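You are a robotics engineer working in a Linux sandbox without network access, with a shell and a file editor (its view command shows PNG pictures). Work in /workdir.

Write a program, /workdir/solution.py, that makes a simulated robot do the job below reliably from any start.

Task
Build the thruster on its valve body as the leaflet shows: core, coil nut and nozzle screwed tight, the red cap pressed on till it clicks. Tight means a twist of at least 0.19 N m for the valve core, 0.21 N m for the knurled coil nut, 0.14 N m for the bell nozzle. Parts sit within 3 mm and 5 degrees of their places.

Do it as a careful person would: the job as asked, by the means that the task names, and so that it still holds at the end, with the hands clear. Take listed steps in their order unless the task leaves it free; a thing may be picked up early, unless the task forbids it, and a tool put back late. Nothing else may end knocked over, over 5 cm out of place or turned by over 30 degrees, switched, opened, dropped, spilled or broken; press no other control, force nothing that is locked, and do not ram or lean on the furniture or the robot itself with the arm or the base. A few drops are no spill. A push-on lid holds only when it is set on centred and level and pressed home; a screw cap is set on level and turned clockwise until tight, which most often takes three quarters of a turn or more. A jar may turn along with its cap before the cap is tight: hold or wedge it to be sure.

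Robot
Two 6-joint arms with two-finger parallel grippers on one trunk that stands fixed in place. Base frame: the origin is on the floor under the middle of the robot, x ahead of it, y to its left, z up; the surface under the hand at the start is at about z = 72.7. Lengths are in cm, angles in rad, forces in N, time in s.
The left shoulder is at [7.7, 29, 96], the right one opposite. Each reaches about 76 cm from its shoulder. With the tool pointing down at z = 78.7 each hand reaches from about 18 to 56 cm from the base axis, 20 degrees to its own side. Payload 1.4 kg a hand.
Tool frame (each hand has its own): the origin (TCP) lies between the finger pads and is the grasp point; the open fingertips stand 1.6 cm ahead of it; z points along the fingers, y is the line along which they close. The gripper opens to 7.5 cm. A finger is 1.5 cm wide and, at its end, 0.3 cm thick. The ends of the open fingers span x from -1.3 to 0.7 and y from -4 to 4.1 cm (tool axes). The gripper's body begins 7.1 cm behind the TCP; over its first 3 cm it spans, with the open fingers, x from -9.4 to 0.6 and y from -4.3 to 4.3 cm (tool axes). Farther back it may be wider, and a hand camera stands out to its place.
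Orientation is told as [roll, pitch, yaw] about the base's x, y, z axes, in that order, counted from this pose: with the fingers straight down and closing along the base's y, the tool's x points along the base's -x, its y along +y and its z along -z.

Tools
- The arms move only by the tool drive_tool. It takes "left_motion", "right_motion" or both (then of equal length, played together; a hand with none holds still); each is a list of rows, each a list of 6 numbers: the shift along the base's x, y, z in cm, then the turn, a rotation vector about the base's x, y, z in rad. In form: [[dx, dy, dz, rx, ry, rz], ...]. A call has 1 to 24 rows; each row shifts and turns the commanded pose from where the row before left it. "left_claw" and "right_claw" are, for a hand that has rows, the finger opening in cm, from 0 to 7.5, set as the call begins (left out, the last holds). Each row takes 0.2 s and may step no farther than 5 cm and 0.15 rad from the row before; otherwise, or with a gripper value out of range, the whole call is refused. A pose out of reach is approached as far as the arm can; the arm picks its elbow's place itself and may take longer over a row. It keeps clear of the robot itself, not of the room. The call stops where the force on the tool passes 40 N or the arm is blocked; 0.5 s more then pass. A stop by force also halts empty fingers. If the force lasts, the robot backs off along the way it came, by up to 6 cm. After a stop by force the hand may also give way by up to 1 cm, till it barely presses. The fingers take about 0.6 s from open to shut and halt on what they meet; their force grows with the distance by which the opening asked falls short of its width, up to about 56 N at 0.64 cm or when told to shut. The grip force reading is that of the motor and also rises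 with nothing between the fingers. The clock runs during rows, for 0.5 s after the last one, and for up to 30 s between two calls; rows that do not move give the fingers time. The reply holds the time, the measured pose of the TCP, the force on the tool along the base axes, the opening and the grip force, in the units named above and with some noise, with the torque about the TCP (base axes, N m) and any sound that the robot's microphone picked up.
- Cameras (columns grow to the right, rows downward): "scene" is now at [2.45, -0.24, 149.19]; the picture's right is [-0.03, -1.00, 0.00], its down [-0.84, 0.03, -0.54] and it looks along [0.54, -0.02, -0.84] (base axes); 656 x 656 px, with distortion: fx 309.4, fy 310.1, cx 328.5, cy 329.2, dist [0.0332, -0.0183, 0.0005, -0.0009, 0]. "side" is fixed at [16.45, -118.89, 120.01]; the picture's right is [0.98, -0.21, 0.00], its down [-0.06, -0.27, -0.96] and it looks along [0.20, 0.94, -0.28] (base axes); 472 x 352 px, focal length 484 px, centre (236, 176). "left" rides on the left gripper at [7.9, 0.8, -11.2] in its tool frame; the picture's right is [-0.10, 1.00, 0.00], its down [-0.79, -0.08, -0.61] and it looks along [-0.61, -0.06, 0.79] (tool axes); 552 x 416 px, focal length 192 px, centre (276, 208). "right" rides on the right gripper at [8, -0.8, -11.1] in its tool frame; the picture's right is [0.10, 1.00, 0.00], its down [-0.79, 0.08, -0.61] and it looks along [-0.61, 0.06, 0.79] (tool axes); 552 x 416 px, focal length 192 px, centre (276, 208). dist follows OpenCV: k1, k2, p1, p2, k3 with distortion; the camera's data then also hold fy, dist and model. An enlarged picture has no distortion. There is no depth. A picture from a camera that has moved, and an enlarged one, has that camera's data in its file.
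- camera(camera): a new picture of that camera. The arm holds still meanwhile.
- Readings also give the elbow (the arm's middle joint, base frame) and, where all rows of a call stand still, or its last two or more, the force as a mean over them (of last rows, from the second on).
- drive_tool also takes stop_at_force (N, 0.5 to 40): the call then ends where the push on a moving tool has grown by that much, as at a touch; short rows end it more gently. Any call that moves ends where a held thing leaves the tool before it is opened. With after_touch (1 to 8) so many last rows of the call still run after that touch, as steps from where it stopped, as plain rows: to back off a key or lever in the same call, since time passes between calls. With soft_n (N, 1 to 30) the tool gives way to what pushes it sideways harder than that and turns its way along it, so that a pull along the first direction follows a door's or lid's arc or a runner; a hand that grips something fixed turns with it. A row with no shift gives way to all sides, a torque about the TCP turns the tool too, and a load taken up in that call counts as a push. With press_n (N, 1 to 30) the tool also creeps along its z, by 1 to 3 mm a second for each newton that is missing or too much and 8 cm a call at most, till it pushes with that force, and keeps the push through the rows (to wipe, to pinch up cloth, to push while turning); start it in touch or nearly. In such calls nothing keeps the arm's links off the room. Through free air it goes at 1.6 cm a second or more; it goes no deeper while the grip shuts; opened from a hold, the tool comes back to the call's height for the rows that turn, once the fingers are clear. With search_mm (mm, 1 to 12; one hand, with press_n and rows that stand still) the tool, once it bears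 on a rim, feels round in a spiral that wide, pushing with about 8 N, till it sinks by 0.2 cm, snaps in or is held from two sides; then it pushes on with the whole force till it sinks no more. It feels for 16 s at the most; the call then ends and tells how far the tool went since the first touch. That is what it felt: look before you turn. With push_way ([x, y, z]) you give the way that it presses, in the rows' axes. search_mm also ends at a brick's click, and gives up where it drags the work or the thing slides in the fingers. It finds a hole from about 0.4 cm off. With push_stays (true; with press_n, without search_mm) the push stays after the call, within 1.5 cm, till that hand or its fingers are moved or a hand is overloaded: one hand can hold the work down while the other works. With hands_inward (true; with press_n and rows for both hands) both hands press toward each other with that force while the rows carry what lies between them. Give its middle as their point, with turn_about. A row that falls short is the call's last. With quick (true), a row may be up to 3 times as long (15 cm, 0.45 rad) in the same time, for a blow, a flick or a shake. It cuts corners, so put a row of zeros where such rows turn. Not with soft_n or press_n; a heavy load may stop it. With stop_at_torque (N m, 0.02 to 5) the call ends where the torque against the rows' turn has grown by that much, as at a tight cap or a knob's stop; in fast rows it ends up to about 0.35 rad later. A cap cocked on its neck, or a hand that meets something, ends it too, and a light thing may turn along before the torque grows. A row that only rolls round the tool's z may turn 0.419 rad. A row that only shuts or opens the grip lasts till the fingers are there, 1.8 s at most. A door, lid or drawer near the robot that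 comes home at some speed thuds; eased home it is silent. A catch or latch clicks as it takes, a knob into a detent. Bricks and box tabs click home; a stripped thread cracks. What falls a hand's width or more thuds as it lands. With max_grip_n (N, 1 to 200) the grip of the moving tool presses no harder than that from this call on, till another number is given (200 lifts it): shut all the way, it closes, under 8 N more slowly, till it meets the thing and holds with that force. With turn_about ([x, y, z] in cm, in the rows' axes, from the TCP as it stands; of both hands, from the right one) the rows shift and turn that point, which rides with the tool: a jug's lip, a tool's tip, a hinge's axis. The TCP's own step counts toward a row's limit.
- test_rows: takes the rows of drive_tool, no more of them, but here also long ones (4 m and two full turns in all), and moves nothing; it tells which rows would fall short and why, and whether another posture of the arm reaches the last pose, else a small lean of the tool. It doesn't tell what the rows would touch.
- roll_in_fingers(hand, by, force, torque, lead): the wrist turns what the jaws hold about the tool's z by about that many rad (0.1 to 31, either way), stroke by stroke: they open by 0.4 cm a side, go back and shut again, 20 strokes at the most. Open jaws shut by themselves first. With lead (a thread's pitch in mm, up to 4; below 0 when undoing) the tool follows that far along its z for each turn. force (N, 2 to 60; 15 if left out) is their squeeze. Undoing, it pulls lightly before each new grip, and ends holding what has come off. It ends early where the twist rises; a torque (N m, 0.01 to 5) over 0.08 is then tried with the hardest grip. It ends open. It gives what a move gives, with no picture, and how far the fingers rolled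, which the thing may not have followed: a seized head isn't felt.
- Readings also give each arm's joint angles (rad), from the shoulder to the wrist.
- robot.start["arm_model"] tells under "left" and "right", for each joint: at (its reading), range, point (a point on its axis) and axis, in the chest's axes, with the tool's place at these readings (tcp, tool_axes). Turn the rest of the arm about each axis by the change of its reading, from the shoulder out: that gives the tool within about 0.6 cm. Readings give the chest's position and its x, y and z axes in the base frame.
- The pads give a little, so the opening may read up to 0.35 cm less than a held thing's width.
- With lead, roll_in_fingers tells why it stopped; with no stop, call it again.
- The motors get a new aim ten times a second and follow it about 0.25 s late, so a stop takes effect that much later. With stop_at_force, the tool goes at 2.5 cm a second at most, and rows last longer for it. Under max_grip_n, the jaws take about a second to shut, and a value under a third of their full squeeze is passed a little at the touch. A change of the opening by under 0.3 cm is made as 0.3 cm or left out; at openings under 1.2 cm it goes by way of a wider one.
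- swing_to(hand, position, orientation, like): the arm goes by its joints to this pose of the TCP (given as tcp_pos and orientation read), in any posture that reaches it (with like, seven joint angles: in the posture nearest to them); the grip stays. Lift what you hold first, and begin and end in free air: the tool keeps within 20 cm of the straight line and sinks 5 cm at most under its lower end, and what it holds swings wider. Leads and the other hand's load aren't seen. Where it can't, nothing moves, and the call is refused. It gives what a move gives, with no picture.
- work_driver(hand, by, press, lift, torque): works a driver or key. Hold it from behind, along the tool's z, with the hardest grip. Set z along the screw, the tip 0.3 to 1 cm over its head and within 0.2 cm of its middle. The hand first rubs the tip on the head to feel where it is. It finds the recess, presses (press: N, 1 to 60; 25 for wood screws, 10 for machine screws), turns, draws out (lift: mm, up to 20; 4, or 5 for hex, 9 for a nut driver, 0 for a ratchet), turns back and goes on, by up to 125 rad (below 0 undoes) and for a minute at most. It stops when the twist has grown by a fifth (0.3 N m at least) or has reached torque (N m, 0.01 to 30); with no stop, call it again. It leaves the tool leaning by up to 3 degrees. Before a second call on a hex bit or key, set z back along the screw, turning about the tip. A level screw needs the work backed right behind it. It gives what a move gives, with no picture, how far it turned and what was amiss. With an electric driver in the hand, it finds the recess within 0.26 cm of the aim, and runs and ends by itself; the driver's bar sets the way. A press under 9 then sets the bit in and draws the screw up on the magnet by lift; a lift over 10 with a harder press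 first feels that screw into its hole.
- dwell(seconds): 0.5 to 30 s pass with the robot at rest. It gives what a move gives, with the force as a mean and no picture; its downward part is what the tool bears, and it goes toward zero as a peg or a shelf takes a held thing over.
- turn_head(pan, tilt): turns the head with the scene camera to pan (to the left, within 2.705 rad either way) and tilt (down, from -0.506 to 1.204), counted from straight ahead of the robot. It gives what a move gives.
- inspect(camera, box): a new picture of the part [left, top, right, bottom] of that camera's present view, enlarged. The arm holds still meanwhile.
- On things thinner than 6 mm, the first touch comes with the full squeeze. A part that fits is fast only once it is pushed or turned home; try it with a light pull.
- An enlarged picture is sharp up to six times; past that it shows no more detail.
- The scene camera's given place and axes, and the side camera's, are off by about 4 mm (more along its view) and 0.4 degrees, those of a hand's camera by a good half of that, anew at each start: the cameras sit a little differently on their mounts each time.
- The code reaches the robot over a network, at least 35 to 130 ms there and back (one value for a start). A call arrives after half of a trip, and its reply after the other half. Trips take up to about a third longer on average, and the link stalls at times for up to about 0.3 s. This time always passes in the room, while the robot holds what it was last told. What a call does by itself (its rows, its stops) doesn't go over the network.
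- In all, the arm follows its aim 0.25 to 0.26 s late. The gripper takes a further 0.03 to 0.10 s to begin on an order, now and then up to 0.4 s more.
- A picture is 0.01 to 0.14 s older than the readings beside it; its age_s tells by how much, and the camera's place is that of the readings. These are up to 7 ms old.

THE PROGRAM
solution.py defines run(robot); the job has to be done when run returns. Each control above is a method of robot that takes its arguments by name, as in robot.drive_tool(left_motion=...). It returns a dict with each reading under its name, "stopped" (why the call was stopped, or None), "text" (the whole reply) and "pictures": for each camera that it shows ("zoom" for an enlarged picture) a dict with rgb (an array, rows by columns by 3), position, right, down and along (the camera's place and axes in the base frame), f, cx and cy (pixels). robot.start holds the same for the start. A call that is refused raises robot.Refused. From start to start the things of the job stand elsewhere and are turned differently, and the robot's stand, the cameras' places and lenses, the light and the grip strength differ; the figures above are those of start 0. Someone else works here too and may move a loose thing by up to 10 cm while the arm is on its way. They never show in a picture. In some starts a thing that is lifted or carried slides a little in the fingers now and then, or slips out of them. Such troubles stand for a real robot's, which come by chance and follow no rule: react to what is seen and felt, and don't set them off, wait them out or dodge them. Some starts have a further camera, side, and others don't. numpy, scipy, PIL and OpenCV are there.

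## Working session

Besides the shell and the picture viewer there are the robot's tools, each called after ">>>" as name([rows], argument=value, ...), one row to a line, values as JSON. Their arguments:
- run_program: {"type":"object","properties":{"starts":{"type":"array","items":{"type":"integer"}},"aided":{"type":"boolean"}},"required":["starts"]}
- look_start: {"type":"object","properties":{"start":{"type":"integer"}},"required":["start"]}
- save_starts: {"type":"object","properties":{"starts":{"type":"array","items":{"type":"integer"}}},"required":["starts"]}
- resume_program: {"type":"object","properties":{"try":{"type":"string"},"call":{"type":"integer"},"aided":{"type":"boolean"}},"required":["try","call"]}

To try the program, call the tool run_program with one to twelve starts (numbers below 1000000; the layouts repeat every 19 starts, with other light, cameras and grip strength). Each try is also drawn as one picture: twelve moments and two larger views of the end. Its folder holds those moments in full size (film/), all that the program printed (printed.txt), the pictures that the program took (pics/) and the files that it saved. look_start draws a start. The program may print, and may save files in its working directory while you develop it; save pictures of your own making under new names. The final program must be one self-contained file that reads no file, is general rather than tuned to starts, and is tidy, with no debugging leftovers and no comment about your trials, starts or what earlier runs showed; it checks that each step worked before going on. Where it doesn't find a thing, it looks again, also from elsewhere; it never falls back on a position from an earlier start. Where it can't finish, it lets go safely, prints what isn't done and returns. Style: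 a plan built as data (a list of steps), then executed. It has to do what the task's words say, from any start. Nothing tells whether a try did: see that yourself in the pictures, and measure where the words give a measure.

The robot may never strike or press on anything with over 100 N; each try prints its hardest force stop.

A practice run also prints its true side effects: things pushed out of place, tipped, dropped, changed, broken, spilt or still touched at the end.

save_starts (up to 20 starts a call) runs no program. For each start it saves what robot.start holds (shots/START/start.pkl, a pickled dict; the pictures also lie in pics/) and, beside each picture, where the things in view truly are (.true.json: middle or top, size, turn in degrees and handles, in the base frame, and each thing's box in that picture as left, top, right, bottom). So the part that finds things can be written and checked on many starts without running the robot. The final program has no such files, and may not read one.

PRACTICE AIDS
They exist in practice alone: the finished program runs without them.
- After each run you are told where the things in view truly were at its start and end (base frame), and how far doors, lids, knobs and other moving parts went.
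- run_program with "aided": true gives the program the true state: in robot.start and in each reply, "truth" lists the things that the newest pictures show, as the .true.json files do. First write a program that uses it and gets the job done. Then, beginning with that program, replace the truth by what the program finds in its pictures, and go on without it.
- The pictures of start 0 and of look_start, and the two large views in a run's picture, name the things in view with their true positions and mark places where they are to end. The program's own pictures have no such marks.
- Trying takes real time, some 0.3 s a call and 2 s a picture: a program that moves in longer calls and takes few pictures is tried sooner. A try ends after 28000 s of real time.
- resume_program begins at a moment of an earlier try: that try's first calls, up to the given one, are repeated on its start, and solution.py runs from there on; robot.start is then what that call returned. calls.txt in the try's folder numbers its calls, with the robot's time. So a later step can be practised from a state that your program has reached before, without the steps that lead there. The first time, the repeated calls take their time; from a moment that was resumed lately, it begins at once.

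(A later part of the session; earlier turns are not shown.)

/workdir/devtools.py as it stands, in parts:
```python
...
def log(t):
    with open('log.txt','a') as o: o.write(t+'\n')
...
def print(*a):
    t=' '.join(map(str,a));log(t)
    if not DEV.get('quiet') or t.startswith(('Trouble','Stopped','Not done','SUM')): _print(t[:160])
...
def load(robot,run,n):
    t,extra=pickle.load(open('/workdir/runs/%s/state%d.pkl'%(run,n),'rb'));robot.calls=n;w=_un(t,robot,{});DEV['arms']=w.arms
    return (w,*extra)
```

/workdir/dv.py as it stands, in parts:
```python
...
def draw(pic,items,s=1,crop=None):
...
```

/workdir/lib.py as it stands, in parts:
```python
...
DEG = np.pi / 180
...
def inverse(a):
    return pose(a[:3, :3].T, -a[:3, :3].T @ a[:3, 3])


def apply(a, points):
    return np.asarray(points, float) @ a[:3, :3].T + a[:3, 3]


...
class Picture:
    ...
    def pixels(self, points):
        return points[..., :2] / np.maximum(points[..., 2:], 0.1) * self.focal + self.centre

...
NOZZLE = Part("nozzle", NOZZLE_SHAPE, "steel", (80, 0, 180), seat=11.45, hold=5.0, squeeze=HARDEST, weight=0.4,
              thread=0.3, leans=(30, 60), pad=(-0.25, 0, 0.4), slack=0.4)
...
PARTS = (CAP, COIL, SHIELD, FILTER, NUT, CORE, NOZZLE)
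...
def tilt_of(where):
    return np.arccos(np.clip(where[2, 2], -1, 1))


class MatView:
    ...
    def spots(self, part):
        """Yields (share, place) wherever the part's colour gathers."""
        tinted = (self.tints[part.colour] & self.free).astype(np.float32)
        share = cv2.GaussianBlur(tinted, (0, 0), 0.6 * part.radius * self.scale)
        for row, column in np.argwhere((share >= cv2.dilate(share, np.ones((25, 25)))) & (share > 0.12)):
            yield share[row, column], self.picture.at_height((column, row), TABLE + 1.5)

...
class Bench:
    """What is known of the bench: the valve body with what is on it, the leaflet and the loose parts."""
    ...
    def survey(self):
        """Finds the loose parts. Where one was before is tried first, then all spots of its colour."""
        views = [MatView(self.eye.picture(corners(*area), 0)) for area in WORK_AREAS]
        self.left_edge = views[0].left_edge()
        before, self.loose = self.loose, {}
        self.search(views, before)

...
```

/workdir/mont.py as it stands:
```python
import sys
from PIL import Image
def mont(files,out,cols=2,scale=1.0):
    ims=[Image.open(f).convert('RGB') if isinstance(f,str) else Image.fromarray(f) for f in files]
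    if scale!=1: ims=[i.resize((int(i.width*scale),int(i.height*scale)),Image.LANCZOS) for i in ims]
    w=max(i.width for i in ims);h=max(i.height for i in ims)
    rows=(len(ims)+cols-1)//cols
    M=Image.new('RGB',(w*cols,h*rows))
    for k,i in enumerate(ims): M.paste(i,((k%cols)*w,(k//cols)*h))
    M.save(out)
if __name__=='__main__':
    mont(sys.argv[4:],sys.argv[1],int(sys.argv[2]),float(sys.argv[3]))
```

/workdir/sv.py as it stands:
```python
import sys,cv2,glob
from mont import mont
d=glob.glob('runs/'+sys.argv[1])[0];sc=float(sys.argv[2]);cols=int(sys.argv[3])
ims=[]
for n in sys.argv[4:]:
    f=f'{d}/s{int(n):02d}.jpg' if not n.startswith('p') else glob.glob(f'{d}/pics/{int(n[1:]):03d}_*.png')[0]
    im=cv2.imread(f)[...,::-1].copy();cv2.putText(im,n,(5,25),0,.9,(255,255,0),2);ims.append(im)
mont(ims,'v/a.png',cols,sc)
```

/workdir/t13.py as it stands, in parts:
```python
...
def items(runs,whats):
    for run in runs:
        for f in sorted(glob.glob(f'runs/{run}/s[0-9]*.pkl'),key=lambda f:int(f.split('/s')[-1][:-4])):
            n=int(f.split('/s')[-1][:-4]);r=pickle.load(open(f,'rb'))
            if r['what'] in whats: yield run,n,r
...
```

>>> run_program(starts=[1,4,10,13], aided=true)

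```text
start 1: the program ran to its end; ended at 937 s after 563 calls; force stops 0; side effects: none; picture: runs/035_start1/film.png
truly, at the start (base frame, cm): sintered gas filter middle [29.2, -4.6, 74.0], turned 83.0 degrees; solenoid coil middle [54.0, 12.5, 74.1], turned 57.0 degrees; coil shield middle [57.9, -22.1, 73.6], turned 166.0 degrees; valve core middle [41.1, -17.0, 74.8], turned 112.0 degrees; knurled coil nut middle [50.2, -31.3, 73.4], turned -69.0 degrees; bell nozzle middle [52.6, 31.4, 74.3], turned 123.0 degrees; nozzle dust cap middle [42.7, 11.3, 73.5], turned -147.0 degrees
truly, at the end (base frame, cm): sintered gas filter middle [36.8, -10.3, 74.0], turned -90.0 degrees; solenoid coil middle [54.5, 8.5, 74.1], turned 55.0 degrees; coil shield middle [57.9, -19.4, 73.6], turned 163.0 degrees; valve core middle [46.3, -21.1, 74.3], turned -127.0 degrees; knurled coil nut middle [52.6, -20.0, 73.4], turned -75.0 degrees; bell nozzle middle [47.0, 20.1, 74.3], turned -92.0 degrees; nozzle dust cap middle [47.2, 6.8, 73.5], turned -136.0 degrees; mirror segment middle [39.0, -67.0, 73.5], turned -96.0 degrees; mirror segment middle [47.5, -67.0, 73.5], turned -76.0 degrees; mirror segment middle [39.0, -76.0, 73.5], turned -70.0 degrees; mirror segment middle [47.5, -76.0, 73.5], turned -87.0 degrees

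start 4: the program ran to its end; ended at 964 s after 607 calls; force stops 0; side effects: none; picture: runs/035_start4/film.png
truly, at the start (base frame, cm): sintered gas filter middle [46.9, 14.4, 74.0], turned -141.0 degrees; solenoid coil middle [53.8, 21.5, 74.1], turned -162.0 degrees; coil shield middle [44.7, -19.9, 73.6], turned 133.0 degrees; valve core middle [39.8, 3.1, 74.8], turned 69.0 degrees; knurled coil nut middle [58.0, -28.3, 73.4], turned -170.0 degrees; bell nozzle middle [52.4, 46.6, 74.3], turned -141.0 degrees; nozzle dust cap middle [54.1, 31.4, 73.5], turned 48.0 degrees
truly, at the end (base frame, cm): sintered gas filter middle [38.9, 30.6, 73.7], turned -135.0 degrees; solenoid coil middle [52.4, 22.2, 74.1], turned -158.0 degrees; coil shield middle [51.2, -10.2, 73.6], turned 165.0 degrees; valve core middle [37.1, -19.7, 74.8], turned 35.0 degrees; knurled coil nut middle [57.1, -7.2, 73.4], turned -124.0 degrees; bell nozzle middle [45.2, 12.8, 74.3], turned 35.0 degrees; nozzle dust cap middle [60.8, 17.6, 73.5], turned 85.0 degrees; mirror segment middle [44.0, -52.0, 73.5], turned -96.0 degrees; mirror segment middle [44.0, -61.0, 73.5], turned -70.0 degrees; mirror segment middle [52.5, -52.0, 73.5], turned -76.0 degrees; mirror segment middle [52.5, -61.0, 73.5], turned -87.0 degrees

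start 10: the program ran to its end; ended at 1050 s after 662 calls; force stops 0; side effects: none; picture: runs/035_start10/film.png
truly, at the start (base frame, cm): sintered gas filter middle [38.0, 3.9, 74.0], turned 154.0 degrees; solenoid coil middle [36.8, 36.2, 74.1], turned -178.0 degrees; coil shield middle [25.9, -3.9, 73.6], turned 89.0 degrees; valve core middle [42.4, 14.5, 74.8], turned -156.0 degrees; knurled coil nut middle [53.7, -1.8, 73.4], turned 13.0 degrees; bell nozzle middle [51.5, 25.1, 74.3], turned 48.0 degrees; nozzle dust cap middle [44.2, 33.3, 73.5], turned 92.0 degrees
truly, at the end (base frame, cm): sintered gas filter middle [49.5, 16.0, 73.7], turned 93.0 degrees; solenoid coil middle [45.9, 20.8, 74.1], turned 135.0 degrees; coil shield middle [46.8, -10.0, 73.6], turned 175.0 degrees; valve core middle [49.5, -18.7, 74.3], turned -111.0 degrees; knurled coil nut middle [56.0, -1.3, 73.4], turned -13.0 degrees; bell nozzle middle [40.7, 17.2, 74.3], turned -159.0 degrees; nozzle dust cap middle [45.3, 33.0, 73.5], turned 90.0 degrees; mirror segment middle [39.0, -52.0, 73.5], turned -96.0 degrees; mirror segment middle [39.0, -61.0, 73.5], turned -70.0 degrees; mirror segment middle [47.5, -52.0, 73.5], turned -76.0 degrees; mirror segment middle [47.5, -61.0, 73.5], turned -87.0 degrees

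start 13: the program ran to its end; ended at 979 s after 605 calls; force stops 0; side effects: none; picture: runs/035_start13/film.png
truly, at the start (base frame, cm): sintered gas filter middle [52.1, -11.6, 74.0], turned 147.0 degrees; solenoid coil middle [46.2, 15.2, 74.1], turned 133.0 degrees; coil shield middle [34.5, 8.4, 73.6], turned -98.0 degrees; valve core middle [64.5, -13.8, 74.8], turned 36.0 degrees; knurled coil nut middle [45.4, -18.3, 73.4], turned 69.0 degrees; bell nozzle middle [40.2, -2.1, 74.3], turned 148.0 degrees; nozzle dust cap middle [45.4, 25.5, 73.5], turned 62.0 degrees; mirror segment middle [39.0, -62.0, 73.5], turned -96.0 degrees; mirror segment middle [47.5, -62.0, 73.5], turned -76.0 degrees; mirror segment middle [39.0, -71.0, 73.5], turned -70.0 degrees; leaflet middle [69.9, 13.9, 86.0], turned -95.0 degrees; mirror segment middle [47.5, -71.0, 73.5], turned -87.0 degrees
truly, at the end (base frame, cm): sintered gas filter middle [47.9, -21.0, 74.0], turned 26.0 degrees; solenoid coil middle [48.8, 7.9, 74.1], turned 168.0 degrees; coil shield middle [44.4, 6.6, 73.6], turned -110.0 degrees; valve core middle [24.9, 13.6, 74.3], turned 61.0 degrees; knurled coil nut middle [42.0, -12.2, 73.4], turned 86.0 degrees; bell nozzle middle [41.3, -5.1, 74.3], turned 131.0 degrees; nozzle dust cap middle [58.2, 16.8, 73.5], turned -130.0 degrees; mirror segment middle [39.0, -62.0, 73.5], turned -96.0 degrees; mirror segment middle [39.0, -71.0, 73.5], turned -70.0 degrees; mirror segment middle [47.5, -62.0, 73.5], turned -76.0 degrees; mirror segment middle [47.5, -71.0, 73.5], turned -87.0 degrees
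```

```bash
cd /workdir && cat > an16.py <<'EOF'
import sys,re,glob,numpy as np
for run in sorted(glob.glob('runs/'+sys.argv[1])):
    print('==',run);n=0;drops=[]
    for l in open(run+'/log.txt'):
        m=re.match(r'(\d+)@\d+ SEEN (.+?) (none|\[(.*?)\] t(\d+)) (\S+) T \[(.*?)\] y(\S+) t(\d+)',l)
        if m:
            T=np.array(m[7].split(','),float);n+=1
            if m[3]=='none' or np.linalg.norm(np.array(m[4].split(),float)-T)>1.0 or abs(int(m[5])-int(m[9]))>12 or float(m[6])<0.5 or (int(m[9])>10 and m[2] not in('valve core','nozzle')): print(l.strip())
        m=re.match(r'(\d+)@\d+ HELD (.+?) (\S+) T \[(.*?)\] y(\S+) t(\d+)',l)
        if m and abs(float(m[3])-int(m[6]))>8: print(l.strip())
        if 'trouble' in l or 'Stopped' in l or 'STOP' in l: print(l.strip()[:150])
        m=re.match(r'(\d+)@\d+ DROP (.+?) \[(.*?)\] (\S+)',l)
        if m: drops.append('%s%.0f/%.0f'%(m[2][-4:],float(m[3].split()[2]),float(m[4])))
    print(n,'surveys;',' '.join(drops))
EOF
python an16.py '035*'
```

```text
== runs/035_start1
170@287 SEEN filter [ 33.3 -10.6  73.7] t90 0.67 T [33.1, -11.1, 73.7] y13.0 t90
304@503 SEEN filter [ 41.2 -19.3  73.6] t90 0.72 T [41.0, -19.8, 73.7] y26.0 t90
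377@630 SEEN shield [ 58.1 -20.3  72.8] t2 0.84 T [57.3, -20.6, 73.6] y168.0 t0
397@660 SEEN coil nut [ 51.8 -21.2  73.4] t5 0.77 T [51.8, -21.8, 73.4] y-81.0 t180
404@673 HELD coil nut 2.62 T [52.0, -21.7, 76.9] y-80.0 t180
454@762 SEEN cap [42.6 10.6 72.8] t3 0.85 T [42.0, 10.1, 73.5] y-144.0 t0
474@793 SEEN filter [41.9 -7.  73.9] t0 0.83 T [41.7, -7.5, 74.0] y-26.0 t180
481@807 HELD filter 0.13 T [41.7, -7.3, 77.2] y-27.0 t180
529@881 SEEN coil nut [ 52.  -20.2  73.5] t8 0.79 T [52.0, -20.8, 73.4] y-77.0 t180
536@894 HELD coil nut 6.83 T [51.9, -20.7, 76.7] y-78.0 t179
28 surveys; lter6/2 core5/76 coil6/1 ield5/1  nut6/1 zzle7/76 cap5/1 lter7/76 core5/66 coil5/0 ield4/0  nut8/1 zzle7/73 cap6/1 lter6/69 core5/64 coil5/0 ield6/1  nut5/3 zzle8/53 cap6/0 lter6/0 coil4/1 ield5/0  nut6/7 cap7/2
== runs/035_start10
54@82 SEEN valve core [41.7 14.5 74.7] t89 0.49 T [42.4, 14.5, 74.8] y-156.0 t90
70@111 SEEN valve core [ 31.2 -16.1  74.3] t106 0.49 T [31.8, -16.4, 74.3] y149.0 t106
trouble the coil is no longer where it was
212@344 SEEN filter [31.9  6.7 73.5] t91 0.71 T [32.4, 6.7, 73.7] y67.0 t90
228@376 SEEN filter [32.6 27.6 73.7] t90 0.67 T [33.2, 27.8, 73.7] y0.0 t90
trouble the fingers do not get round the shield
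406@664 SEEN cap [45.1 33.1 72.3] t2 0.81 T [45.3, 33.0, 73.5] y90.0 t0
trouble neither hand can get at the cap
410@670 SEEN cap [45.1 33.1 72.3] t2 0.81 T [45.3, 33.0, 73.5] y90.0 t0
trouble neither hand can get at the cap
414@675 SEEN cap [45.1 33.1 72.3] t2 0.81 T [45.3, 33.0, 73.5] y90.0 t0
trouble neither hand can get at the cap
418@681 SEEN filter [48.7 15.9 73.7] t90 0.68 T [49.5, 16.0, 73.7] y93.0 t90
trouble neither hand can get at the filter
422@687 SEEN filter [48.7 15.8 73.7] t90 0.68 T [49.5, 16.0, 73.7] y93.0 t90
trouble neither hand can get at the filter
426@692 SEEN filter [48.7 15.8 73.7] t90 0.68 T [49.5, 16.0, 73.7] y93.0 t90
trouble neither hand can get at the filter
430@698 SEEN valve core [ 39.9 -22.   74.2] t106 0.47 T [40.4, -22.0, 74.3] y-108.0 t106
481@777 SEEN shield [43.9 -7.5 73.4] t179 0.77 T [44.5, -7.7, 73.6] y-150.0 t180
496@806 SEEN shield [ 31.7 -26.8  75. ] t90 0.74 T [32.2, -27.1, 75.1] y180.0 t90
554@899 SEEN cap [45.3 33.2 71.9] t1 0.82 T [45.3, 33.0, 73.5] y90.0 t0
trouble neither hand can get at the cap
558@904 SEEN cap [45.4 33.3 71.9] t1 0.82 T [45.3, 33.0, 73.5] y90.0 t0
trouble neither hand can get at the cap
562@908 SEEN cap [45.4 33.3 71.8] t1 0.82 T [45.3, 33.0, 73.5] y90.0 t0
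trouble neither hand can get at the cap
566@913 SEEN filter [48.7 15.8 73.7] t90 0.66 T [49.5, 16.0, 73.7] y93.0 t90
trouble neither hand can get at the filter
570@918 SEEN filter [48.7 15.8 73.7] t90 0.66 T [49.5, 16.0, 73.7] y93.0 t90
trouble neither hand can get at the filter
574@922 SEEN filter [48.7 15.8 73.7] t90 0.66 T [49.5, 16.0, 73.7] y93.0 t90
trouble neither hand can get at the filter
trouble the coil nut is not in the hand
652@1037 SEEN cap [45.5 33.4 71.7] t1 0.82 T [45.3, 33.0, 73.5] y90.0 t0
trouble neither hand can get at the cap
656@1041 SEEN cap [45.5 33.4 71.6] t1 0.83 T [45.3, 33.0, 73.5] y90.0 t0
trouble neither hand can get at the cap
660@1046 SEEN cap [45.5 33.4 71.6] t0 0.83 T [45.3, 33.0, 73.5] y90.0 t0
trouble neither hand can get at the cap
47 surveys; lter6/1 core6/76 coil5/4 ield8/2  nut6/1 zzle11/34 cap5/1 lter11/38 core6/85 coil8/1 ield11/2  nut6/1 zzle6/80 core7/86 coil6/7 ield7/64  nut5/2 zzle9/47 coil6/0 ield11/2  nut7/3
== runs/035_start13
trouble the shield is no longer where it was
195@306 SEEN filter [ 49.7 -12.   73.6] t89 0.76 T [49.7, -11.6, 73.7] y114.0 t90
362@584 SEEN filter [29.3 -5.6 73.6] t91 0.66 T [29.3, -5.2, 73.7] y46.0 t90
381@619 SEEN filter [ 32.2 -26.3  73.7] t90 0.66 T [32.2, -25.8, 73.7] y0.0 t90
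454@734 SEEN coil nut [ 40.7 -13.3  73.6] t1 0.81 T [40.8, -12.9, 73.4] y87.0 t180
463@750 HELD coil nut 0.50 T [41.2, -13.0, 77.0] y87.0 t179
510@826 SEEN filter [ 40.1 -34.7  73.6] t90 0.71 T [39.9, -34.2, 73.7] y21.0 t90
569@919 SEEN coil nut [ 41.5 -12.9  73.7] t2 0.82 T [41.7, -12.6, 73.4] y84.0 t180
578@934 HELD coil nut 0.39 T [41.6, -12.7, 76.9] y84.0 t180
588@947 SEEN cap [57.8 19.3 73.4] t1 0.72 T [57.7, 19.6, 73.5] y-126.0 t180
596@962 HELD cap 1.43 T [57.5, 19.7, 76.5] y-126.0 t179
31 surveys; lter6/0 core6/102 coil5/0 ield6/1  nut5/0 zzle7/71 cap5/2 lter7/1 core11/31 coil8/12 ield5/1  nut6/2 zzle5/74 cap10/2 lter5/71 core8/3 coil5/0 ield6/0  nut4/1 zzle6/59 cap9/1 lter6/44 coil5/1 ield6/1  nut8/1 cap7/1
== runs/035_start4
113@176 SEEN coil nut [ 57.  -28.4  73.4] t0 0.89 T [58.0, -28.3, 73.4] y-170.0 t0
189@299 SEEN filter [42.1 18.3 74. ] t1 0.84 T [42.5, 18.2, 74.0] y-124.0 t180
196@311 HELD filter 0.63 T [42.6, 18.2, 77.5] y-125.0 t180
trouble neither hand can get at the valve core
trouble neither hand can get at the valve core
trouble neither hand can get at the valve core
trouble the fingers do not get round the valve core
STOP 497 stopped in row 4 (left hand): the held thing left the tool; the commanded pose is now the measured one
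trouble the filter is not in the hand
STOP 547 stopped in row 5 (left hand): the held thing left the tool; the commanded pose is now the measured one
trouble the shield is not in the hand
34 surveys; lter7/1 core8/55 coil5/1 ield12/4  nut4/1 zzle6/66 cap5/1 lter6/3 coil5/0 ield12/3  nut11/0 zzle8/59 cap4/1 lter9/2 core6/101 coil5/1 ield5/0  nut5/1 zzle6/62 cap6/1 lter9/2 coil8/0 ield5/0  nut7/1 cap11/5
```

```bash
cd /workdir && grep -B6 -A5 -E "do not get round|nut is not in" runs/035_start10/log.txt | cut -c1-150; echo; grep -B3 -m1 "can get at the valve" runs/035_start4/log.txt | cut -c1-150;  grep -B6 -A5 "do not get round" runs/035_start4/log.txt | cut -c1-150; grep fixtures runs/035*/log.txt; grep -h -B3 "no longer" runs/035*/log.txt | cut -c1-150
```

```text
293@481 off after travel [1.11 -0.22 -0.04 -0.01 -0.05 -0.04]
302@494 SEEN shield [21.7 -2.1 73. ] t0 0.86 T [22.0, -2.2, 73.6] y104.0 t0
302@494 survey [0.80 0.73 0.86 0.68 0.91 0.57 0.58]
302@494 grasp shield right 15.23 via
304@501 hover 0.66 [-0.79 -0.01 0.58] <48>
  306@503 down [0.45 -0.18 0.83]
trouble the fingers do not get round the shield
311@511 SEEN shield [21.6 -2.1 73.6] t0 0.83 T [22.0, -2.2, 73.6] y104.0 t0
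311@511 survey [0.79 0.73 0.83 0.68 0.91 0.58 0.57]
311@511 grasp shield right 9.35 via
312@518 off after travel [0.50 0.91 0.18 0.04 -0.01 0.00]
314@519 hover 0.70 [-0.75 0.05 0.03] <49>
--
619@985 SEEN coil nut [53.8 -0.5 73.3] t1 0.91 T [54.5, -0.5, 73.4] y13.0 t0
619@985 survey [0.83 0.76 0.81 0.67 0.91 0.58 0.42]
619@985 grasp coil nut right 1.73 
621@992 hover 0.71 [-0.03 0.19 -0.10] <77>
  623@995 down [0.26 -0.16 0.13]
  625@997 at part [-0.53 -0.24 -0.87]
trouble the coil nut is not in the hand
632@1008 SEEN coil nut [54.2 -1.6 73.4] t0 0.90 T [55.1, -1.7, 73.4] y-13.0 t0
632@1008 survey [0.82 0.75 0.82 0.66 0.90 0.58 0.41]
632@1008 grasp coil nut left 1.14 
634@1015 hover 0.77 [0.15 -0.13 0.21] <78>
  636@1018 down [-0.09 0.16 -0.28]

197@312 DROP filter [44.26 17.21 5.65] 2.83
207@328 SEEN valve core [53.2 -5.5 74.9] t90 0.57 T [53.9, -5.5, 74.8] y94.0 t90
207@328 survey [0.84 0.81 0.86 0.84 0.90 0.57 0.67]
trouble neither hand can get at the valve core
341@530 hold 4.16 [0.41 0.43 0.44] [-0.34 0.00 0.74] 1.62 <50>
350@546 SEEN valve core [33.6 10.6 74.4] t106 0.64 T [34.2, 10.4, 74.3] y-149.0 t106
350@546 survey [0.85 0.83 0.88 0.84 0.92 0.64 0.42]
350@546 grasp valve core left 3.82 
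352@552 hover 0.65 [-0.42 0.01 -0.16] <51>
  354@555 down [1.18 -0.36 1.76]
trouble the fingers do not get round the valve core
357@562 off after travel [0.71 -0.47 0.80 -0.02 -0.01 -0.02]
360@563 SEEN valve core [33.7 10.6 74.3] t106 0.63 T [34.3, 10.4, 74.3] y-151.0 t106
360@563 survey [0.85 0.84 0.88 0.84 0.92 0.63 0.60]
360@563 grasp valve core right 10.55 via
362@569 hover 0.57 [-0.09 -0.04 -0.01] <52>
runs/035_start1/log.txt:6@7 fixtures 0.75 0.87 [52.28 -5.59]
runs/035_start10/log.txt:6@7 fixtures 0.69 0.76 [51.26 8.97]
runs/035_start13/log.txt:6@7 fixtures 0.84 0.90 [52.08 -1.36]
runs/035_start4/log.txt:6@8 fixtures 0.78 0.89 [56.46 8.99]
90@148 survey [0.77 0.73 0.84 0.71 0.91 0.47 0.60]
90@148 grasp coil left 0.63 
92@155 hover 0.17 [0.50 -0.53 0.34] <25>
trouble the coil is no longer where it was
--
110@174 grasp shield right 1.06 
111@180 off after travel [0.38 0.68 0.63 0.02 -0.01 0.00]
113@181 hover 0.12 [1.61 -0.85 0.29] <27>
trouble the shield is no longer where it was
```

```bash
cd /workdir && export OMP_NUM_THREADS=1 OPENBLAS_NUM_THREADS=1 && cat an7.py an4.py | head -50; python an7.py 619 627 035_start10; python an7.py 350 358 035_start4; python an7.py 302 308 035_start10
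```

```text
from an4 import *
runs=sys.argv[3:];prev={}
for n,k,r,l in recs(*runs):
    s='left' if 'left_motion' in k else 'right'
    if int(sys.argv[1])<=n<=int(sys.argv[2]):
        print(n,s[0],len(k[s+'_motion']),'t%.1f'%r['time_s'],' '.join('%.2f'%x for x in np.delete(r[s+'_joint angles'],2)),'| gap',r[s+'_finger_gap'],'F',r[s+'_ft_force'],(r['stopped'] or '')[:60])
from dv import *
np.set_printoptions(suppress=True,precision=0,linewidth=220,floatmode='fixed')
def recs(*runs):
    out={}
    for run in runs:
        f=open(f'runs/{run}/drives.pkl','rb');first=True
        while True:
            try:
                r=pickle.load(f)
                if first: out={k:v for k,v in out.items() if k<r[0]};first=False
                out[r[0]]=r
            except EOFError: break
    return [out[k] for k in sorted(out)]
def rp(r,s): return pose(Rotation.from_euler('xyz',r[s+'_orientation']).as_matrix()@FINGERS_DOWN,r[s+'_tcp_pos'])
def trace(runs,start):
    cmd={s:rp(start,s) for s in('left','right')};base={'left':np.array([6,30,96.]),'right':np.array([6,-30,96.])}
    q={s:backward(shifted(cmd[s],-base[s])) for s in cmd}
    for n,k,r,loads in recs(*runs):
        s='left' if 'left_motion' in k else 'right';aims=[backward(shifted(cmd[s],-base[s]))]
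        for row in k[s+'_motion']:
            cmd[s]=pose(rot(row[3:])@cmd[s][:3,:3],cmd[s][:3,3]+row[:3]);aims.append(backward(shifted(cmd[s],-base[s])))
        q2=backward(shifted(rp(r,s),-base[s]))
        if r['stopped']: cmd[s]=rp(r,s)
        yield dict(n=n,s=s,aims=np.array(aims),q0=q[s],q=q2,k=k,r=r,load=dict(loads).get(s,0))
        q[s]=q2
def startof(run):
    return pickle.load(open('shots/%s/start.pkl'%run,'rb'))
if __name__=='__main__':
    import os;print(os.listdir('shots'))
    for d in trace(['018_start5','019_start5'],startof('5')):
        if int(sys.argv[1])<=d['n']<=int(sys.argv[2]):
            f=lambda v:' '.join('%4.0f'%x for x in v*1e3)
            print(d['n'],d['s'][0],'%2d'%(len(d['aims'])-1),'daim',f(d['aims'][-1]-d['aims'][0]),'| dq',f(d['q']-d['q0']),'| lag',f(d['aims'][-1]-d['q']),'S' if d['r']['stopped'] else '')
620 r 24 t992.2 0.41 1.00 1.14 0.53 0.88 -1.06 | gap 4.86 F [-4.1, -0.9, 0.9] 
622 r 5 t993.9 0.43 1.08 1.18 0.41 0.89 -1.05 | gap 4.86 F [-0.9, -1.0, 1.3] 
623 r 2 t994.9 0.42 1.10 1.16 0.40 0.88 -1.06 | gap 4.86 F [-4.6, -0.1, 1.5] 
624 r 2 t995.8 0.42 1.12 1.15 0.40 0.86 -1.06 | gap 4.86 F [-5.2, -2.0, 0.9] 
625 r 2 t996.8 0.42 1.11 1.11 0.45 0.86 -1.08 | gap 4.86 F [-3.2, -1.0, 1.3] 
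626 r 1 t998.0 0.42 1.11 1.11 0.45 0.86 -1.08 | gap 1.39 F [-1.9, 0.3, 0.9] 
627 r 1 t998.8 0.42 1.11 1.11 0.45 0.86 -1.08 | gap 4.88 F [-3.3, -1.1, 0.7] 
351 l 17 t552.0 0.25 0.76 1.80 0.86 0.93 1.31 | gap 6.07 F [0.2, 1.0, 1.2] 
353 l 5 t554.0 0.25 0.84 1.81 0.72 0.90 1.32 | gap 6.07 F [-1.4, 1.7, 5.0] 
354 l 4 t555.4 0.24 0.84 1.82 0.70 0.90 1.29 | gap 6.07 F [-1.5, 5.2, 17.8] 
355 l 1 t556.3 0.24 0.84 1.82 0.70 0.90 1.29 | gap 6.07 F [-2.4, 4.1, 17.4] 
356 l 3 t557.7 0.24 0.83 1.84 0.77 0.93 1.29 | gap 6.07 F [2.0, -0.7, -1.2] 
357 l 16 t561.6 -0.83 -0.04 1.80 1.25 1.63 0.13 | gap 6.07 F [0.3, -1.1, -2.3] 
358 l 2 t562.6 -0.81 -0.01 1.75 1.30 1.61 0.12 | gap 6.07 F [-1.1, -0.7, -1.5] 
303 r 22 t500.8 1.08 0.87 1.45 1.08 1.55 0.01 | gap 6.63 F [-0.7, -3.4, 1.1] 
305 r 4 t502.3 1.11 0.95 1.44 1.01 1.59 -0.02 | gap 6.63 F [-0.4, 0.9, 1.1] 
306 r 2 t503.1 1.10 0.95 1.44 1.01 1.59 -0.02 | gap 6.63 F [0.6, 0.1, 1.0] 
307 r 1 t503.8 1.10 0.95 1.44 1.01 1.59 -0.02 | gap 6.63 F [-0.3, -0.2, 1.4] 
308 r 6 t505.6 1.10 0.87 1.40 1.12 1.60 -0.02 | gap 6.63 F [0.6, -0.5, -1.5] 
```

```bash
cd /workdir && export OMP_NUM_THREADS=1 OPENBLAS_NUM_THREADS=1 && python sv.py 035_start4 1.0 2 51 52 && grep -E "calib|fingers" runs/035_start4/log.txt | cut -c1-140; awk '/^341@/{f=1} /^363@/{f=0} f' runs/035_start4/log.txt | cut -c1-140
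```

```text
2@4 fingers left 0.85 [-0.18 0.07 0.05] <01>
4@8 fingers right 0.94 [0.23 0.30 -0.24] <02>
10@17 fingers left 0.91 [0.02 0.00 0.00] <03>
11@17 calib left 0.81 [-0.12 1.78 -0.79 2.53 4.40 2.80] <04>
13@20 fingers left 0.90 [0.01 0.00 -0.00] <05>
14@20 calib left 0.72 [-0.04 -0.28 0.01 0.07 0.43 0.11] <06>
16@25 fingers left 0.85 [-0.01 0.00 0.01] <07>
17@25 calib left 0.76 [-0.06 -0.11 -0.19 0.41 0.23 -0.43] <08>
19@28 fingers left 0.84 [0.00 -0.00 -0.01] <09>
20@28 calib left 0.75 [-0.03 0.05 -0.19 0.03 0.01 0.32] <10>
23@40 fingers right 0.90 [-0.01 0.00 0.01] <11>
24@40 calib right 0.61 [1.04 1.48 1.98 4.08 -4.06 1.02] <12>
26@44 fingers right 0.91 [-0.00 0.00 0.02] <13>
27@44 calib right 0.59 [-0.08 0.33 0.25 0.62 1.19 0.75] <14>
29@48 fingers right 0.89 [0.02 -0.00 0.02] <15>
30@48 calib right 0.58 [0.10 -0.20 0.17 0.48 -1.48 -1.46] <16>
32@52 fingers right 0.83 [0.00 -0.00 0.01] <17>
33@52 calib right 0.58 [0.27 -0.02 0.07 0.15 -0.43 -0.64] <18>
trouble the fingers do not get round the valve core
341@530 hold 4.16 [0.41 0.43 0.44] [-0.34 0.00 0.74] 1.62 <50>
350@546 SEEN valve core [33.6 10.6 74.4] t106 0.64 T [34.2, 10.4, 74.3] y-149.0 t106
350@546 survey [0.85 0.83 0.88 0.84 0.92 0.64 0.42]
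350@546 grasp valve core left 3.82 
352@552 hover 0.65 [-0.42 0.01 -0.16] <51>
  354@555 down [1.18 -0.36 1.76]
trouble the fingers do not get round the valve core
357@562 off after travel [0.71 -0.47 0.80 -0.02 -0.01 -0.02]
360@563 SEEN valve core [33.7 10.6 74.3] t106 0.63 T [34.3, 10.4, 74.3] y-151.0 t106
360@563 survey [0.85 0.84 0.88 0.84 0.92 0.63 0.60]
360@563 grasp valve core right 10.55 via
362@569 hover 0.57 [-0.09 -0.04 -0.01] <52>
  364@572 down [-0.13 -0.13 -0.23]
  365@573 at part [-0.02 0.03 0.06]
368@576 hold 4.07 [0.41 0.48 0.48] [-0.46 -0.00 0.78] 1.68 <53>
376@591 SEEN valve core [ 33.4 -19.7  74.3] t107 0.61 T [34.3, -19.7, 74.3] y132.0 t106
376@591 survey [0.85 0.83 0.87 0.84 0.92 0.61 0.58]
376@591 grasp valve core right 3.90 
378@596 hover 0.58 [-0.33 -0.15 -0.13] <54>
  380@599 down [-0.12 -0.01 -0.02]
  381@600 at part [0.05 -0.02 0.01]
384@603 hold 4.14 [0.71 0.71 0.71] [-0.47 0.00 0.92] 0.54 <55>
384@603 HELD valve core 105.53 T [34.2, -19.8, 78.0] y133.0 t106
385@604 DROP valve core [35.21 -16.61 5.71] 101.18
392@618 off after travel [0.47 0.31 1.02 0.04 -0.00 0.02]
395@620 SEEN coil [54.5 20.3 74.4] t2 0.83 T [55.1, 20.3, 74.1] y-165.0 t0
395@620 survey [0.86 0.83 0.88 0.84 0.92 0.57 0.58]
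395@620 grasp coil left 0.44 
397@626 hover 0.86 [0.18 0.11 -0.51] <56>
  399@629 down [-0.18 0.03 -0.19]
  400@630 at part [-0.12 0.04 0.06]
403@634 hold 3.93 [0.78 0.83 0.83] [0.17 0.00 1.25] 0.17 <57>
403@634 HELD coil 0.62 T [55.0, 20.5, 77.0] y-165.0 t1
404@635 DROP coil [54.98 19.72 4.70] 0.82
413@648 SEEN shield [ 50.9 -10.5  73.2] t1 0.88 T [51.4, -10.4, 73.6] y150.0 t0
413@648 survey [0.85 0.83 0.88 0.84 0.92 0.57 0.59]
413@648 grasp shield right 2.57 
415@653 hover 0.84 [-0.12 -0.05 0.17] <58>
  417@656 down [-0.20 -0.19 -0.14]
  418@657 at part [0.02 0.02 0.03]
421@660 hold 4.69 [0.75 0.81 0.82] [0.24 0.01 1.27] 0.18 <59>
421@660 HELD shield 0.79 T [51.3, -10.4, 76.5] y150.0 t1
422@662 DROP shield [51.62 -9.41 4.63] 0.34
432@679 SEEN coil nut [61.5 -7.1 73.4] t1 0.92 T [62.3, -7.0, 73.4] y-125.0 t0
432@679 survey [0.85 0.83 0.88 0.84 0.92 0.57 0.58]
432@679 grasp coil nut right 1.37 
434@685 hover 0.81 [0.01 0.18 -0.24] <60>
  436@688 down [0.00 -0.19 -0.29]
  437@689 at part [-0.22 -0.02 0.10]
440@692 hold 2.81 [0.66 0.70 0.71] [0.26 0.00 1.24] 0.48 <61>
440@692 HELD coil nut 0.35 T [62.3, -6.9, 76.6] y-125.0 t0
441@693 DROP coil nut [61.39 -6.76 4.75] 0.53
450@705 SEEN nozzle [40.4 16.  74.4] t81 0.59 T [41.0, 15.9, 74.3] y24.0 t80
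450@705 survey [0.85 0.83 0.88 0.84 0.91 0.57 0.59]
450@705 grasp nozzle left 7.59 
452@710 hover 0.64 [-0.18 -0.06 -0.10] <62>
  454@713 down [0.07 -0.00 -0.11]
  454@713 at part [-0.07 0.00 0.11]
457@716 hold 3.61 [0.61 0.65 0.65] [-0.18 0.02 0.22] 0.91 <63>
457@716 HELD nozzle 79.92 T [40.8, 16.0, 77.8] y24.0 t81
458@718 DROP nozzle [44.95 11.77 6.47] 61.79
468@734 SEEN cap [54.1 30.2 73.2] t1 0.85 T [54.2, 29.9, 73.5] y46.0 t0
468@734 survey [0.85 0.82 0.88 0.84 0.91 0.57 0.41]
468@734 grasp cap left 1.50 
469@740 off after travel [0.86 0.96 0.19 -0.00 -0.04 -0.01]
471@742 hover 0.76 [-0.22 -0.18 -0.13] <64>
  473@745 down [-0.09 0.12 -0.04]
  475@747 at part [-0.11 0.03 -0.06]
478@750 hold 4.44 [0.63 0.62 0.62] [0.21 -0.01 1.24] 0.41 <65>
478@750 HELD cap 0.26 T [54.0, 30.0, 76.9] y46.0 t0
479@751 DROP cap [55.77 27.39 6.23] 0.95
489@768 SEEN filter [41.1 25.7 74. ] t1 0.84 T [41.4, 25.5, 74.0] y-160.0 t0
489@768 survey [0.86 0.84 0.89 0.84 0.91 0.57 0.42]
489@768 grasp filter left 0.44 
491@774 hover 0.90 [-0.40 -0.30 -0.25] <66>
  493@777 down [-0.19 0.02 -0.08]
  495@779 at part [-0.05 -0.00 0.04]
   STOP 497 stopped in row 4 (left hand): the held thing left the tool; the commanded pose is now the measured one
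trouble the filter is not in the hand
502@790 SEEN filter [42.2 25.8 74. ] t0 0.83 T [42.5, 25.6, 74.0] y-160.0 t0
502@790 survey [0.86 0.83 0.88 0.83 0.91 0.58 0.42]
502@790 grasp filter left 0.42 
504@796 hover 0.89 [-0.36 -0.29 -0.27] <67>
  506@798 down [-0.14 0.04 -0.04]
  507@800 at part [-0.09 -0.04 -0.01]
510@803 hold 1.86 [0.87 0.87 0.87] [0.19 0.00 1.38] 0.22 <68>
510@803 HELD filter 1.15 T [42.3, 25.6, 77.4] y-160.0 t1
511@805 DROP filter [45.83 23.02 8.80] 2.49
521@820 SEEN coil [53.1 20.4 74.4] t1 0.84 T [53.8, 20.4, 74.1] y-163.0 t0
521@820 survey [0.85 0.84 0.88 0.63 0.91 0.57 0.43]
521@820 grasp coil left 0.48 
523@826 hover 0.81 [-0.01 -0.18 -0.53] <69>
  525@829 down [-0.07 0.06 -0.02]
  525@829 at part [0.07 -0.06 0.02]
528@832 hold 3.93 [0.77 0.78 0.78] [-0.01 -0.01 1.24] 0.12 <70>
528@832 HELD coil 1.04 T [53.2, 20.4, 77.2] y-164.0 t1
529@834 DROP coil [53.09 19.97 7.84] 0.36
531@837 off after travel [-0.26 -1.08 0.14 -0.02 -0.01 -0.04]
540@852 SEEN shield [50.1 -9.2 73.4] t1 0.87 T [50.7, -9.2, 73.6] y152.0 t0
540@852 survey [0.77 0.77 0.87 0.63 0.91 0.58 0.43]
540@852 grasp shield left 1.38 
543@860 hover 0.82 [0.00 -0.24 0.26] <71>
  545@863 down [0.03 0.06 -0.00]
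  545@863 at part [-0.03 -0.06 0.00]
   STOP 547 stopped in row 5 (left hand): the held thing left the tool; the commanded pose is now the measured one
trouble the shield is not in the hand
553@876 SEEN shield [50.7 -9.8 73.6] t0 0.86 T [51.4, -9.8, 73.6] y165.0 t0
553@876 survey [0.78 0.77 0.86 0.63 0.91 0.58 0.42]
553@876 grasp shield left 1.10 
556@884 hover 0.81 [0.14 -0.27 0.13] <72>
  558@887 down [0.06 0.23 -0.20]
  559@888 at part [-0.05 0.00 0.13]
562@891 hold 4.71 [0.76 0.77 0.78] [0.16 -0.00 1.12] 0.11 <73>
562@891 HELD shield 0.23 T [51.2, -9.6, 76.8] y165.0 t0
563@892 DROP shield [51.36 -8.91 4.90] 0.23
565@895 off after travel [0.53 0.04 0.85 -0.00 -0.02 0.02]
573@907 SEEN coil nut [61.2 -7.1 73.5] t1 0.91 T [62.0, -7.0, 73.4] y-125.0 t0
573@907 survey [0.77 0.77 0.87 0.63 0.91 0.57 0.44]
573@907 grasp coil nut right 1.32 
575@914 hover 0.79 [0.06 0.18 -0.28] <74>
  577@916 down [-0.04 -0.36 -0.28]
  578@917 at part [-0.11 0.03 0.05]
581@920 hold 2.81 [0.68 0.70 0.70] [0.41 0.01 1.26] 0.54 <75>
581@920 HELD coil nut 0.33 T [62.0, -7.0, 76.6] y-124.0 t0
582@921 DROP coil nut [56.45 -6.91 6.98] 0.95
591@935 SEEN cap [54.  26.9 73.4] t1 0.78 T [54.2, 26.7, 73.5] y43.0 t0
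591@935 survey [0.78 0.77 0.86 0.64 0.92 0.56 0.43]
591@935 grasp cap left 1.25 
593@941 hover 0.49 [-0.15 0.33 -0.13] <76>
  595@944 down [0.03 0.16 0.10]
  596@945 at part [-0.00 -0.01 -0.01]
599@948 hold 4.42 [0.65 0.65 0.65] [0.23 -0.01 1.11] 0.43 <77>
599@948 HELD cap 0.81 T [54.3, 26.7, 77.4] y43.0 t0
600@950 DROP cap [55.44 21.18 11.23] 4.58
```

View /workdir/v/a.png

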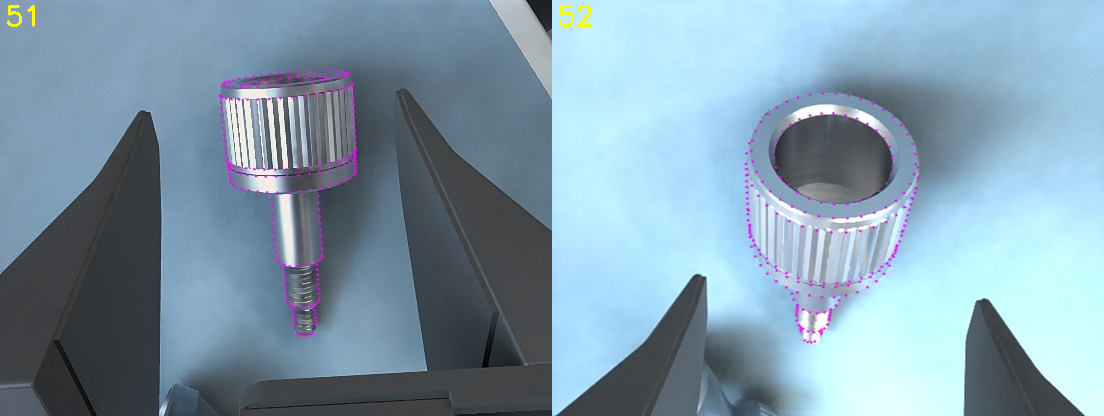

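```bash
cd /workdir && export OMP_NUM_THREADS=1 OPENBLAS_NUM_THREADS=1 && cat > t22.py <<'EOF'
from dv import *
import lib,os
from multiprocessing import Pool
lib.note=lambda *a,**k:None
np.set_printoptions(suppress=True,precision=1,linewidth=250)
TN={'filter':'sintered gas filter','valve core':'valve core','coil':'solenoid coil','shield':'coil shield','coil nut':'knurled coil nut','nozzle':'bell nozzle','cap':'nozzle dust cap'}
P={p.name:p for p in PARTS}
def mk(r):
    j=dict(rgb=cv2.imdecode(r['png'],1),f=r['f'],cx=r['c'][0],cy=r['c'][1],right=X,down=Y,along=Z,position=[0,0,0]);return Picture(j,r['pose'])
def bench(f,before=True):
    r=pickle.load(open(f,'rb'));b=object.__new__(Bench);it=iter(r['shots'])
    class E:
        def picture(s,*a): return mk(next(it))
    b.eye=E();b.body,b.leaflet,b.mounted,b.scores=r['body'],r['leaflet'],{},{}
    b.loose={P[k]:v for k,v in r['before'].items()} if before else {}
    b.survey();return b,r
def one(f):
    t0=time.time();b,r=bench(f,BEFORE);out=[]
    for p in PARTS:
        t=r['truth'][TN[p.name]];x=b.loose.get(p)
        if x is None: out.append((f,p.name,b.scores[p].quality,None,None,t));continue
        out.append((f,p.name,b.scores[p].quality,apply(x,p.height/2*Z)-t['centre'],tilt_of(x)/DEG,t))
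    return out
BEFORE=len(sys.argv)<3
if __name__=='__main__':
    fs=sorted(glob.glob('runs/%s/survey[0-9]*.pkl'%sys.argv[1]),key=lambda f:(f.split('/')[1],int(os.path.basename(f)[6:-4])))
    with Pool(4) as p: R=sum(p.map(one,fs),[])
    last={}
    for f,n,q,e,tl,t in R:
        bad=e is None or np.linalg.norm(e)>1.3 or q<0.5 or (abs(tl-t['tilt'])>12 and n!='filter')
        key=(f.split('/')[1],n)
        if bad and last.get(key)!=t['centre']: print(f[9:-4],n,'%.2f'%q,e,tl and round(tl),t['centre'],t['yaw'],t['tilt']);last[key]=t['centre']
    for n in P: print(n,'q',np.percentile([x[2] for x in R if x[1]==n],[0,5,50]).round(2)*100,end=' ')
    print(len(fs))
EOF
time python t22.py '035*'
```

```text
start1/survey262 coil nut 0.74 [ 0.1  0.6 -0. ] 0 [51.8, -21.8, 73.4] -81.0 180
start1/survey358 valve core 0.50 [-0.   0.2 -0. ] 106 [46.3, -21.1, 74.3] -127.0 106
start1/survey415 coil nut 0.78 [0.  0.6 0. ] 6 [52.0, -20.8, 73.4] -77.0 180
start1/survey546 coil nut 0.75 [-0.1  0.6  0.1] 8 [52.6, -20.0, 73.4] -75.0 180
start10/survey36 valve core 0.49 [-0.7 -0.1 -0.1] 90 [42.4, 14.5, 74.8] -156.0 90
start10/survey70 valve core 0.49 [-0.6  0.3 -0. ] 106 [31.8, -16.4, 74.3] 149.0 106
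start10/survey90 valve core 0.47 [-0.7  0.2 -0. ] 106 [35.7, -1.3, 74.3] 148.0 106
start10/survey351 valve core 0.46 [-0.5  0.  -0. ] 105 [40.4, -22.0, 74.3] -108.0 106
start10/survey418 cap 0.81 [-0.1  0.1 -1.3] 1 [45.3, 33.0, 73.5] 90.0 0
start10/survey554 nozzle 0.40 None None [40.7, 17.2, 74.3] -159.0 80
start13/survey307 coil nut 0.80 [ 0.  -0.4  0. ] 0 [40.8, -12.9, 73.4] 87.0 180
start13/survey474 coil nut 0.81 [-0.1 -0.4  0.2] 2 [41.7, -12.6, 73.4] 84.0 180
start13/survey510 cap 0.72 [ 0.  -0.3 -0. ] 0 [57.7, 19.6, 73.5] -126.0 180
start13/survey588 coil nut 0.82 [-0.2 -0.3  0.3] 3 [42.0, -12.2, 73.4] 86.0 180
start4/survey297 nozzle 0.40 [12.4 -4.5  0.1] 81 [40.7, 16.7, 74.3] 38.0 81
start4/survey468 nozzle 0.41 [ 7.9 -0.6  0.1] 81 [45.2, 12.8, 74.3] 35.0 80
cap q [72. 73. 83.] coil q [71. 72. 78.] shield q [74. 78. 84.] filter q [63. 65. 71.] coil nut q [74. 77. 91.] valve core q [46. 47. 56.] nozzle q [37. 40. 59.] 140
real	2m4.557s
user	4m1.231s
sys	0m3.153s
```

```bash
cd /workdir && export OMP_NUM_THREADS=1 OPENBLAS_NUM_THREADS=1 && cat > t23.py <<'EOF'
from t22 import *
ims=[]
for a in sys.argv[1:]:
    f='runs/%s.pkl'%a;r=pickle.load(open(f,'rb'));views=[]
    search=Bench.search
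    def s2(self,v,before): views[:]=v;search(self,v,before)
    Bench.search=s2;b,r=bench(f);Bench.search=search
    t=r['truth']['bell nozzle'];c=np.array(t['centre']);v=views[0] if c[1]>5 else views[1];pic=v.picture
    im=draw(pic,[(p.shape,inverse(pic.pose)@x) for p,x in b.loose.items()],2)
    u=(pic.pixels(apply(inverse(pic.pose),c))*2).astype(int)
    m=np.dstack([v.tints['steel']*255,v.free*120,0*v.free]).astype(np.uint8);m=cv2.resize(m,None,fx=2,fy=2,interpolation=cv2.INTER_NEAREST)
    sl=np.s_[max(u[1]-200,0):u[1]+200,max(u[0]-220,0):u[0]+220]
    ims+=[im[sl],m[sl]]
    print(a,c,[(round(float(s),2),p[:2].round()) for s,p in sorted([x for v in views for x in v.spots(NOZZLE)],key=lambda e:-e[0])][:10])
mont(ims,'v/a.png',4,0.8)
EOF
python t23.py 035_start4/survey297 035_start4/survey468 035_start10/survey554 035_start10/survey351
```

```text
035_start4/survey297 [40.7 16.7 74.3] [(0.7, array([39., 18.])), (0.63, array([40., 16.])), (0.5, array([52.,  4.])), (0.5, array([52.,  4.])), (0.37, array([22., -8.])), (0.36, array([ 22., -25.])), (0.34, array([22.,  0.])), (0.34, array([22., -1.])), (0.33, array([22.,  4.])), (0.33, array([22.,  8.]))]
035_start4/survey468 [45.2 12.8 74.3] [(0.75, array([43., 14.])), (0.73, array([43., 14.])), (0.49, array([52.,  4.])), (0.48, array([52.,  5.])), (0.37, array([ 22., -24.])), (0.37, array([22., -8.])), (0.34, array([22.,  0.])), (0.34, array([22., -2.])), (0.33, array([22.,  4.])), (0.33, array([ 22., -12.]))]
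035_start10/survey554 [40.7 17.2 74.3] [(0.8, array([39., 18.])), (0.76, array([18., 49.])), (0.73, array([40., 17.])), (0.64, array([46., 13.])), (0.63, array([46., 14.])), (0.55, array([46.,  7.])), (0.55, array([46.,  5.])), (0.53, array([47.,  4.])), (0.52, array([46.,  7.])), (0.32, array([ 19., -34.]))]
035_start10/survey351 [44.9 25.5 74.3] [(0.75, array([18., 49.])), (0.6, array([46., 13.])), (0.58, array([47., 14.])), (0.55, array([47.,  5.])), (0.54, array([46.,  7.])), (0.54, array([47.,  4.])), (0.53, array([46., 10.])), (0.35, array([40., 24.])), (0.32, array([ 19., -34.])), (0.25, array([55., 14.]))]
```

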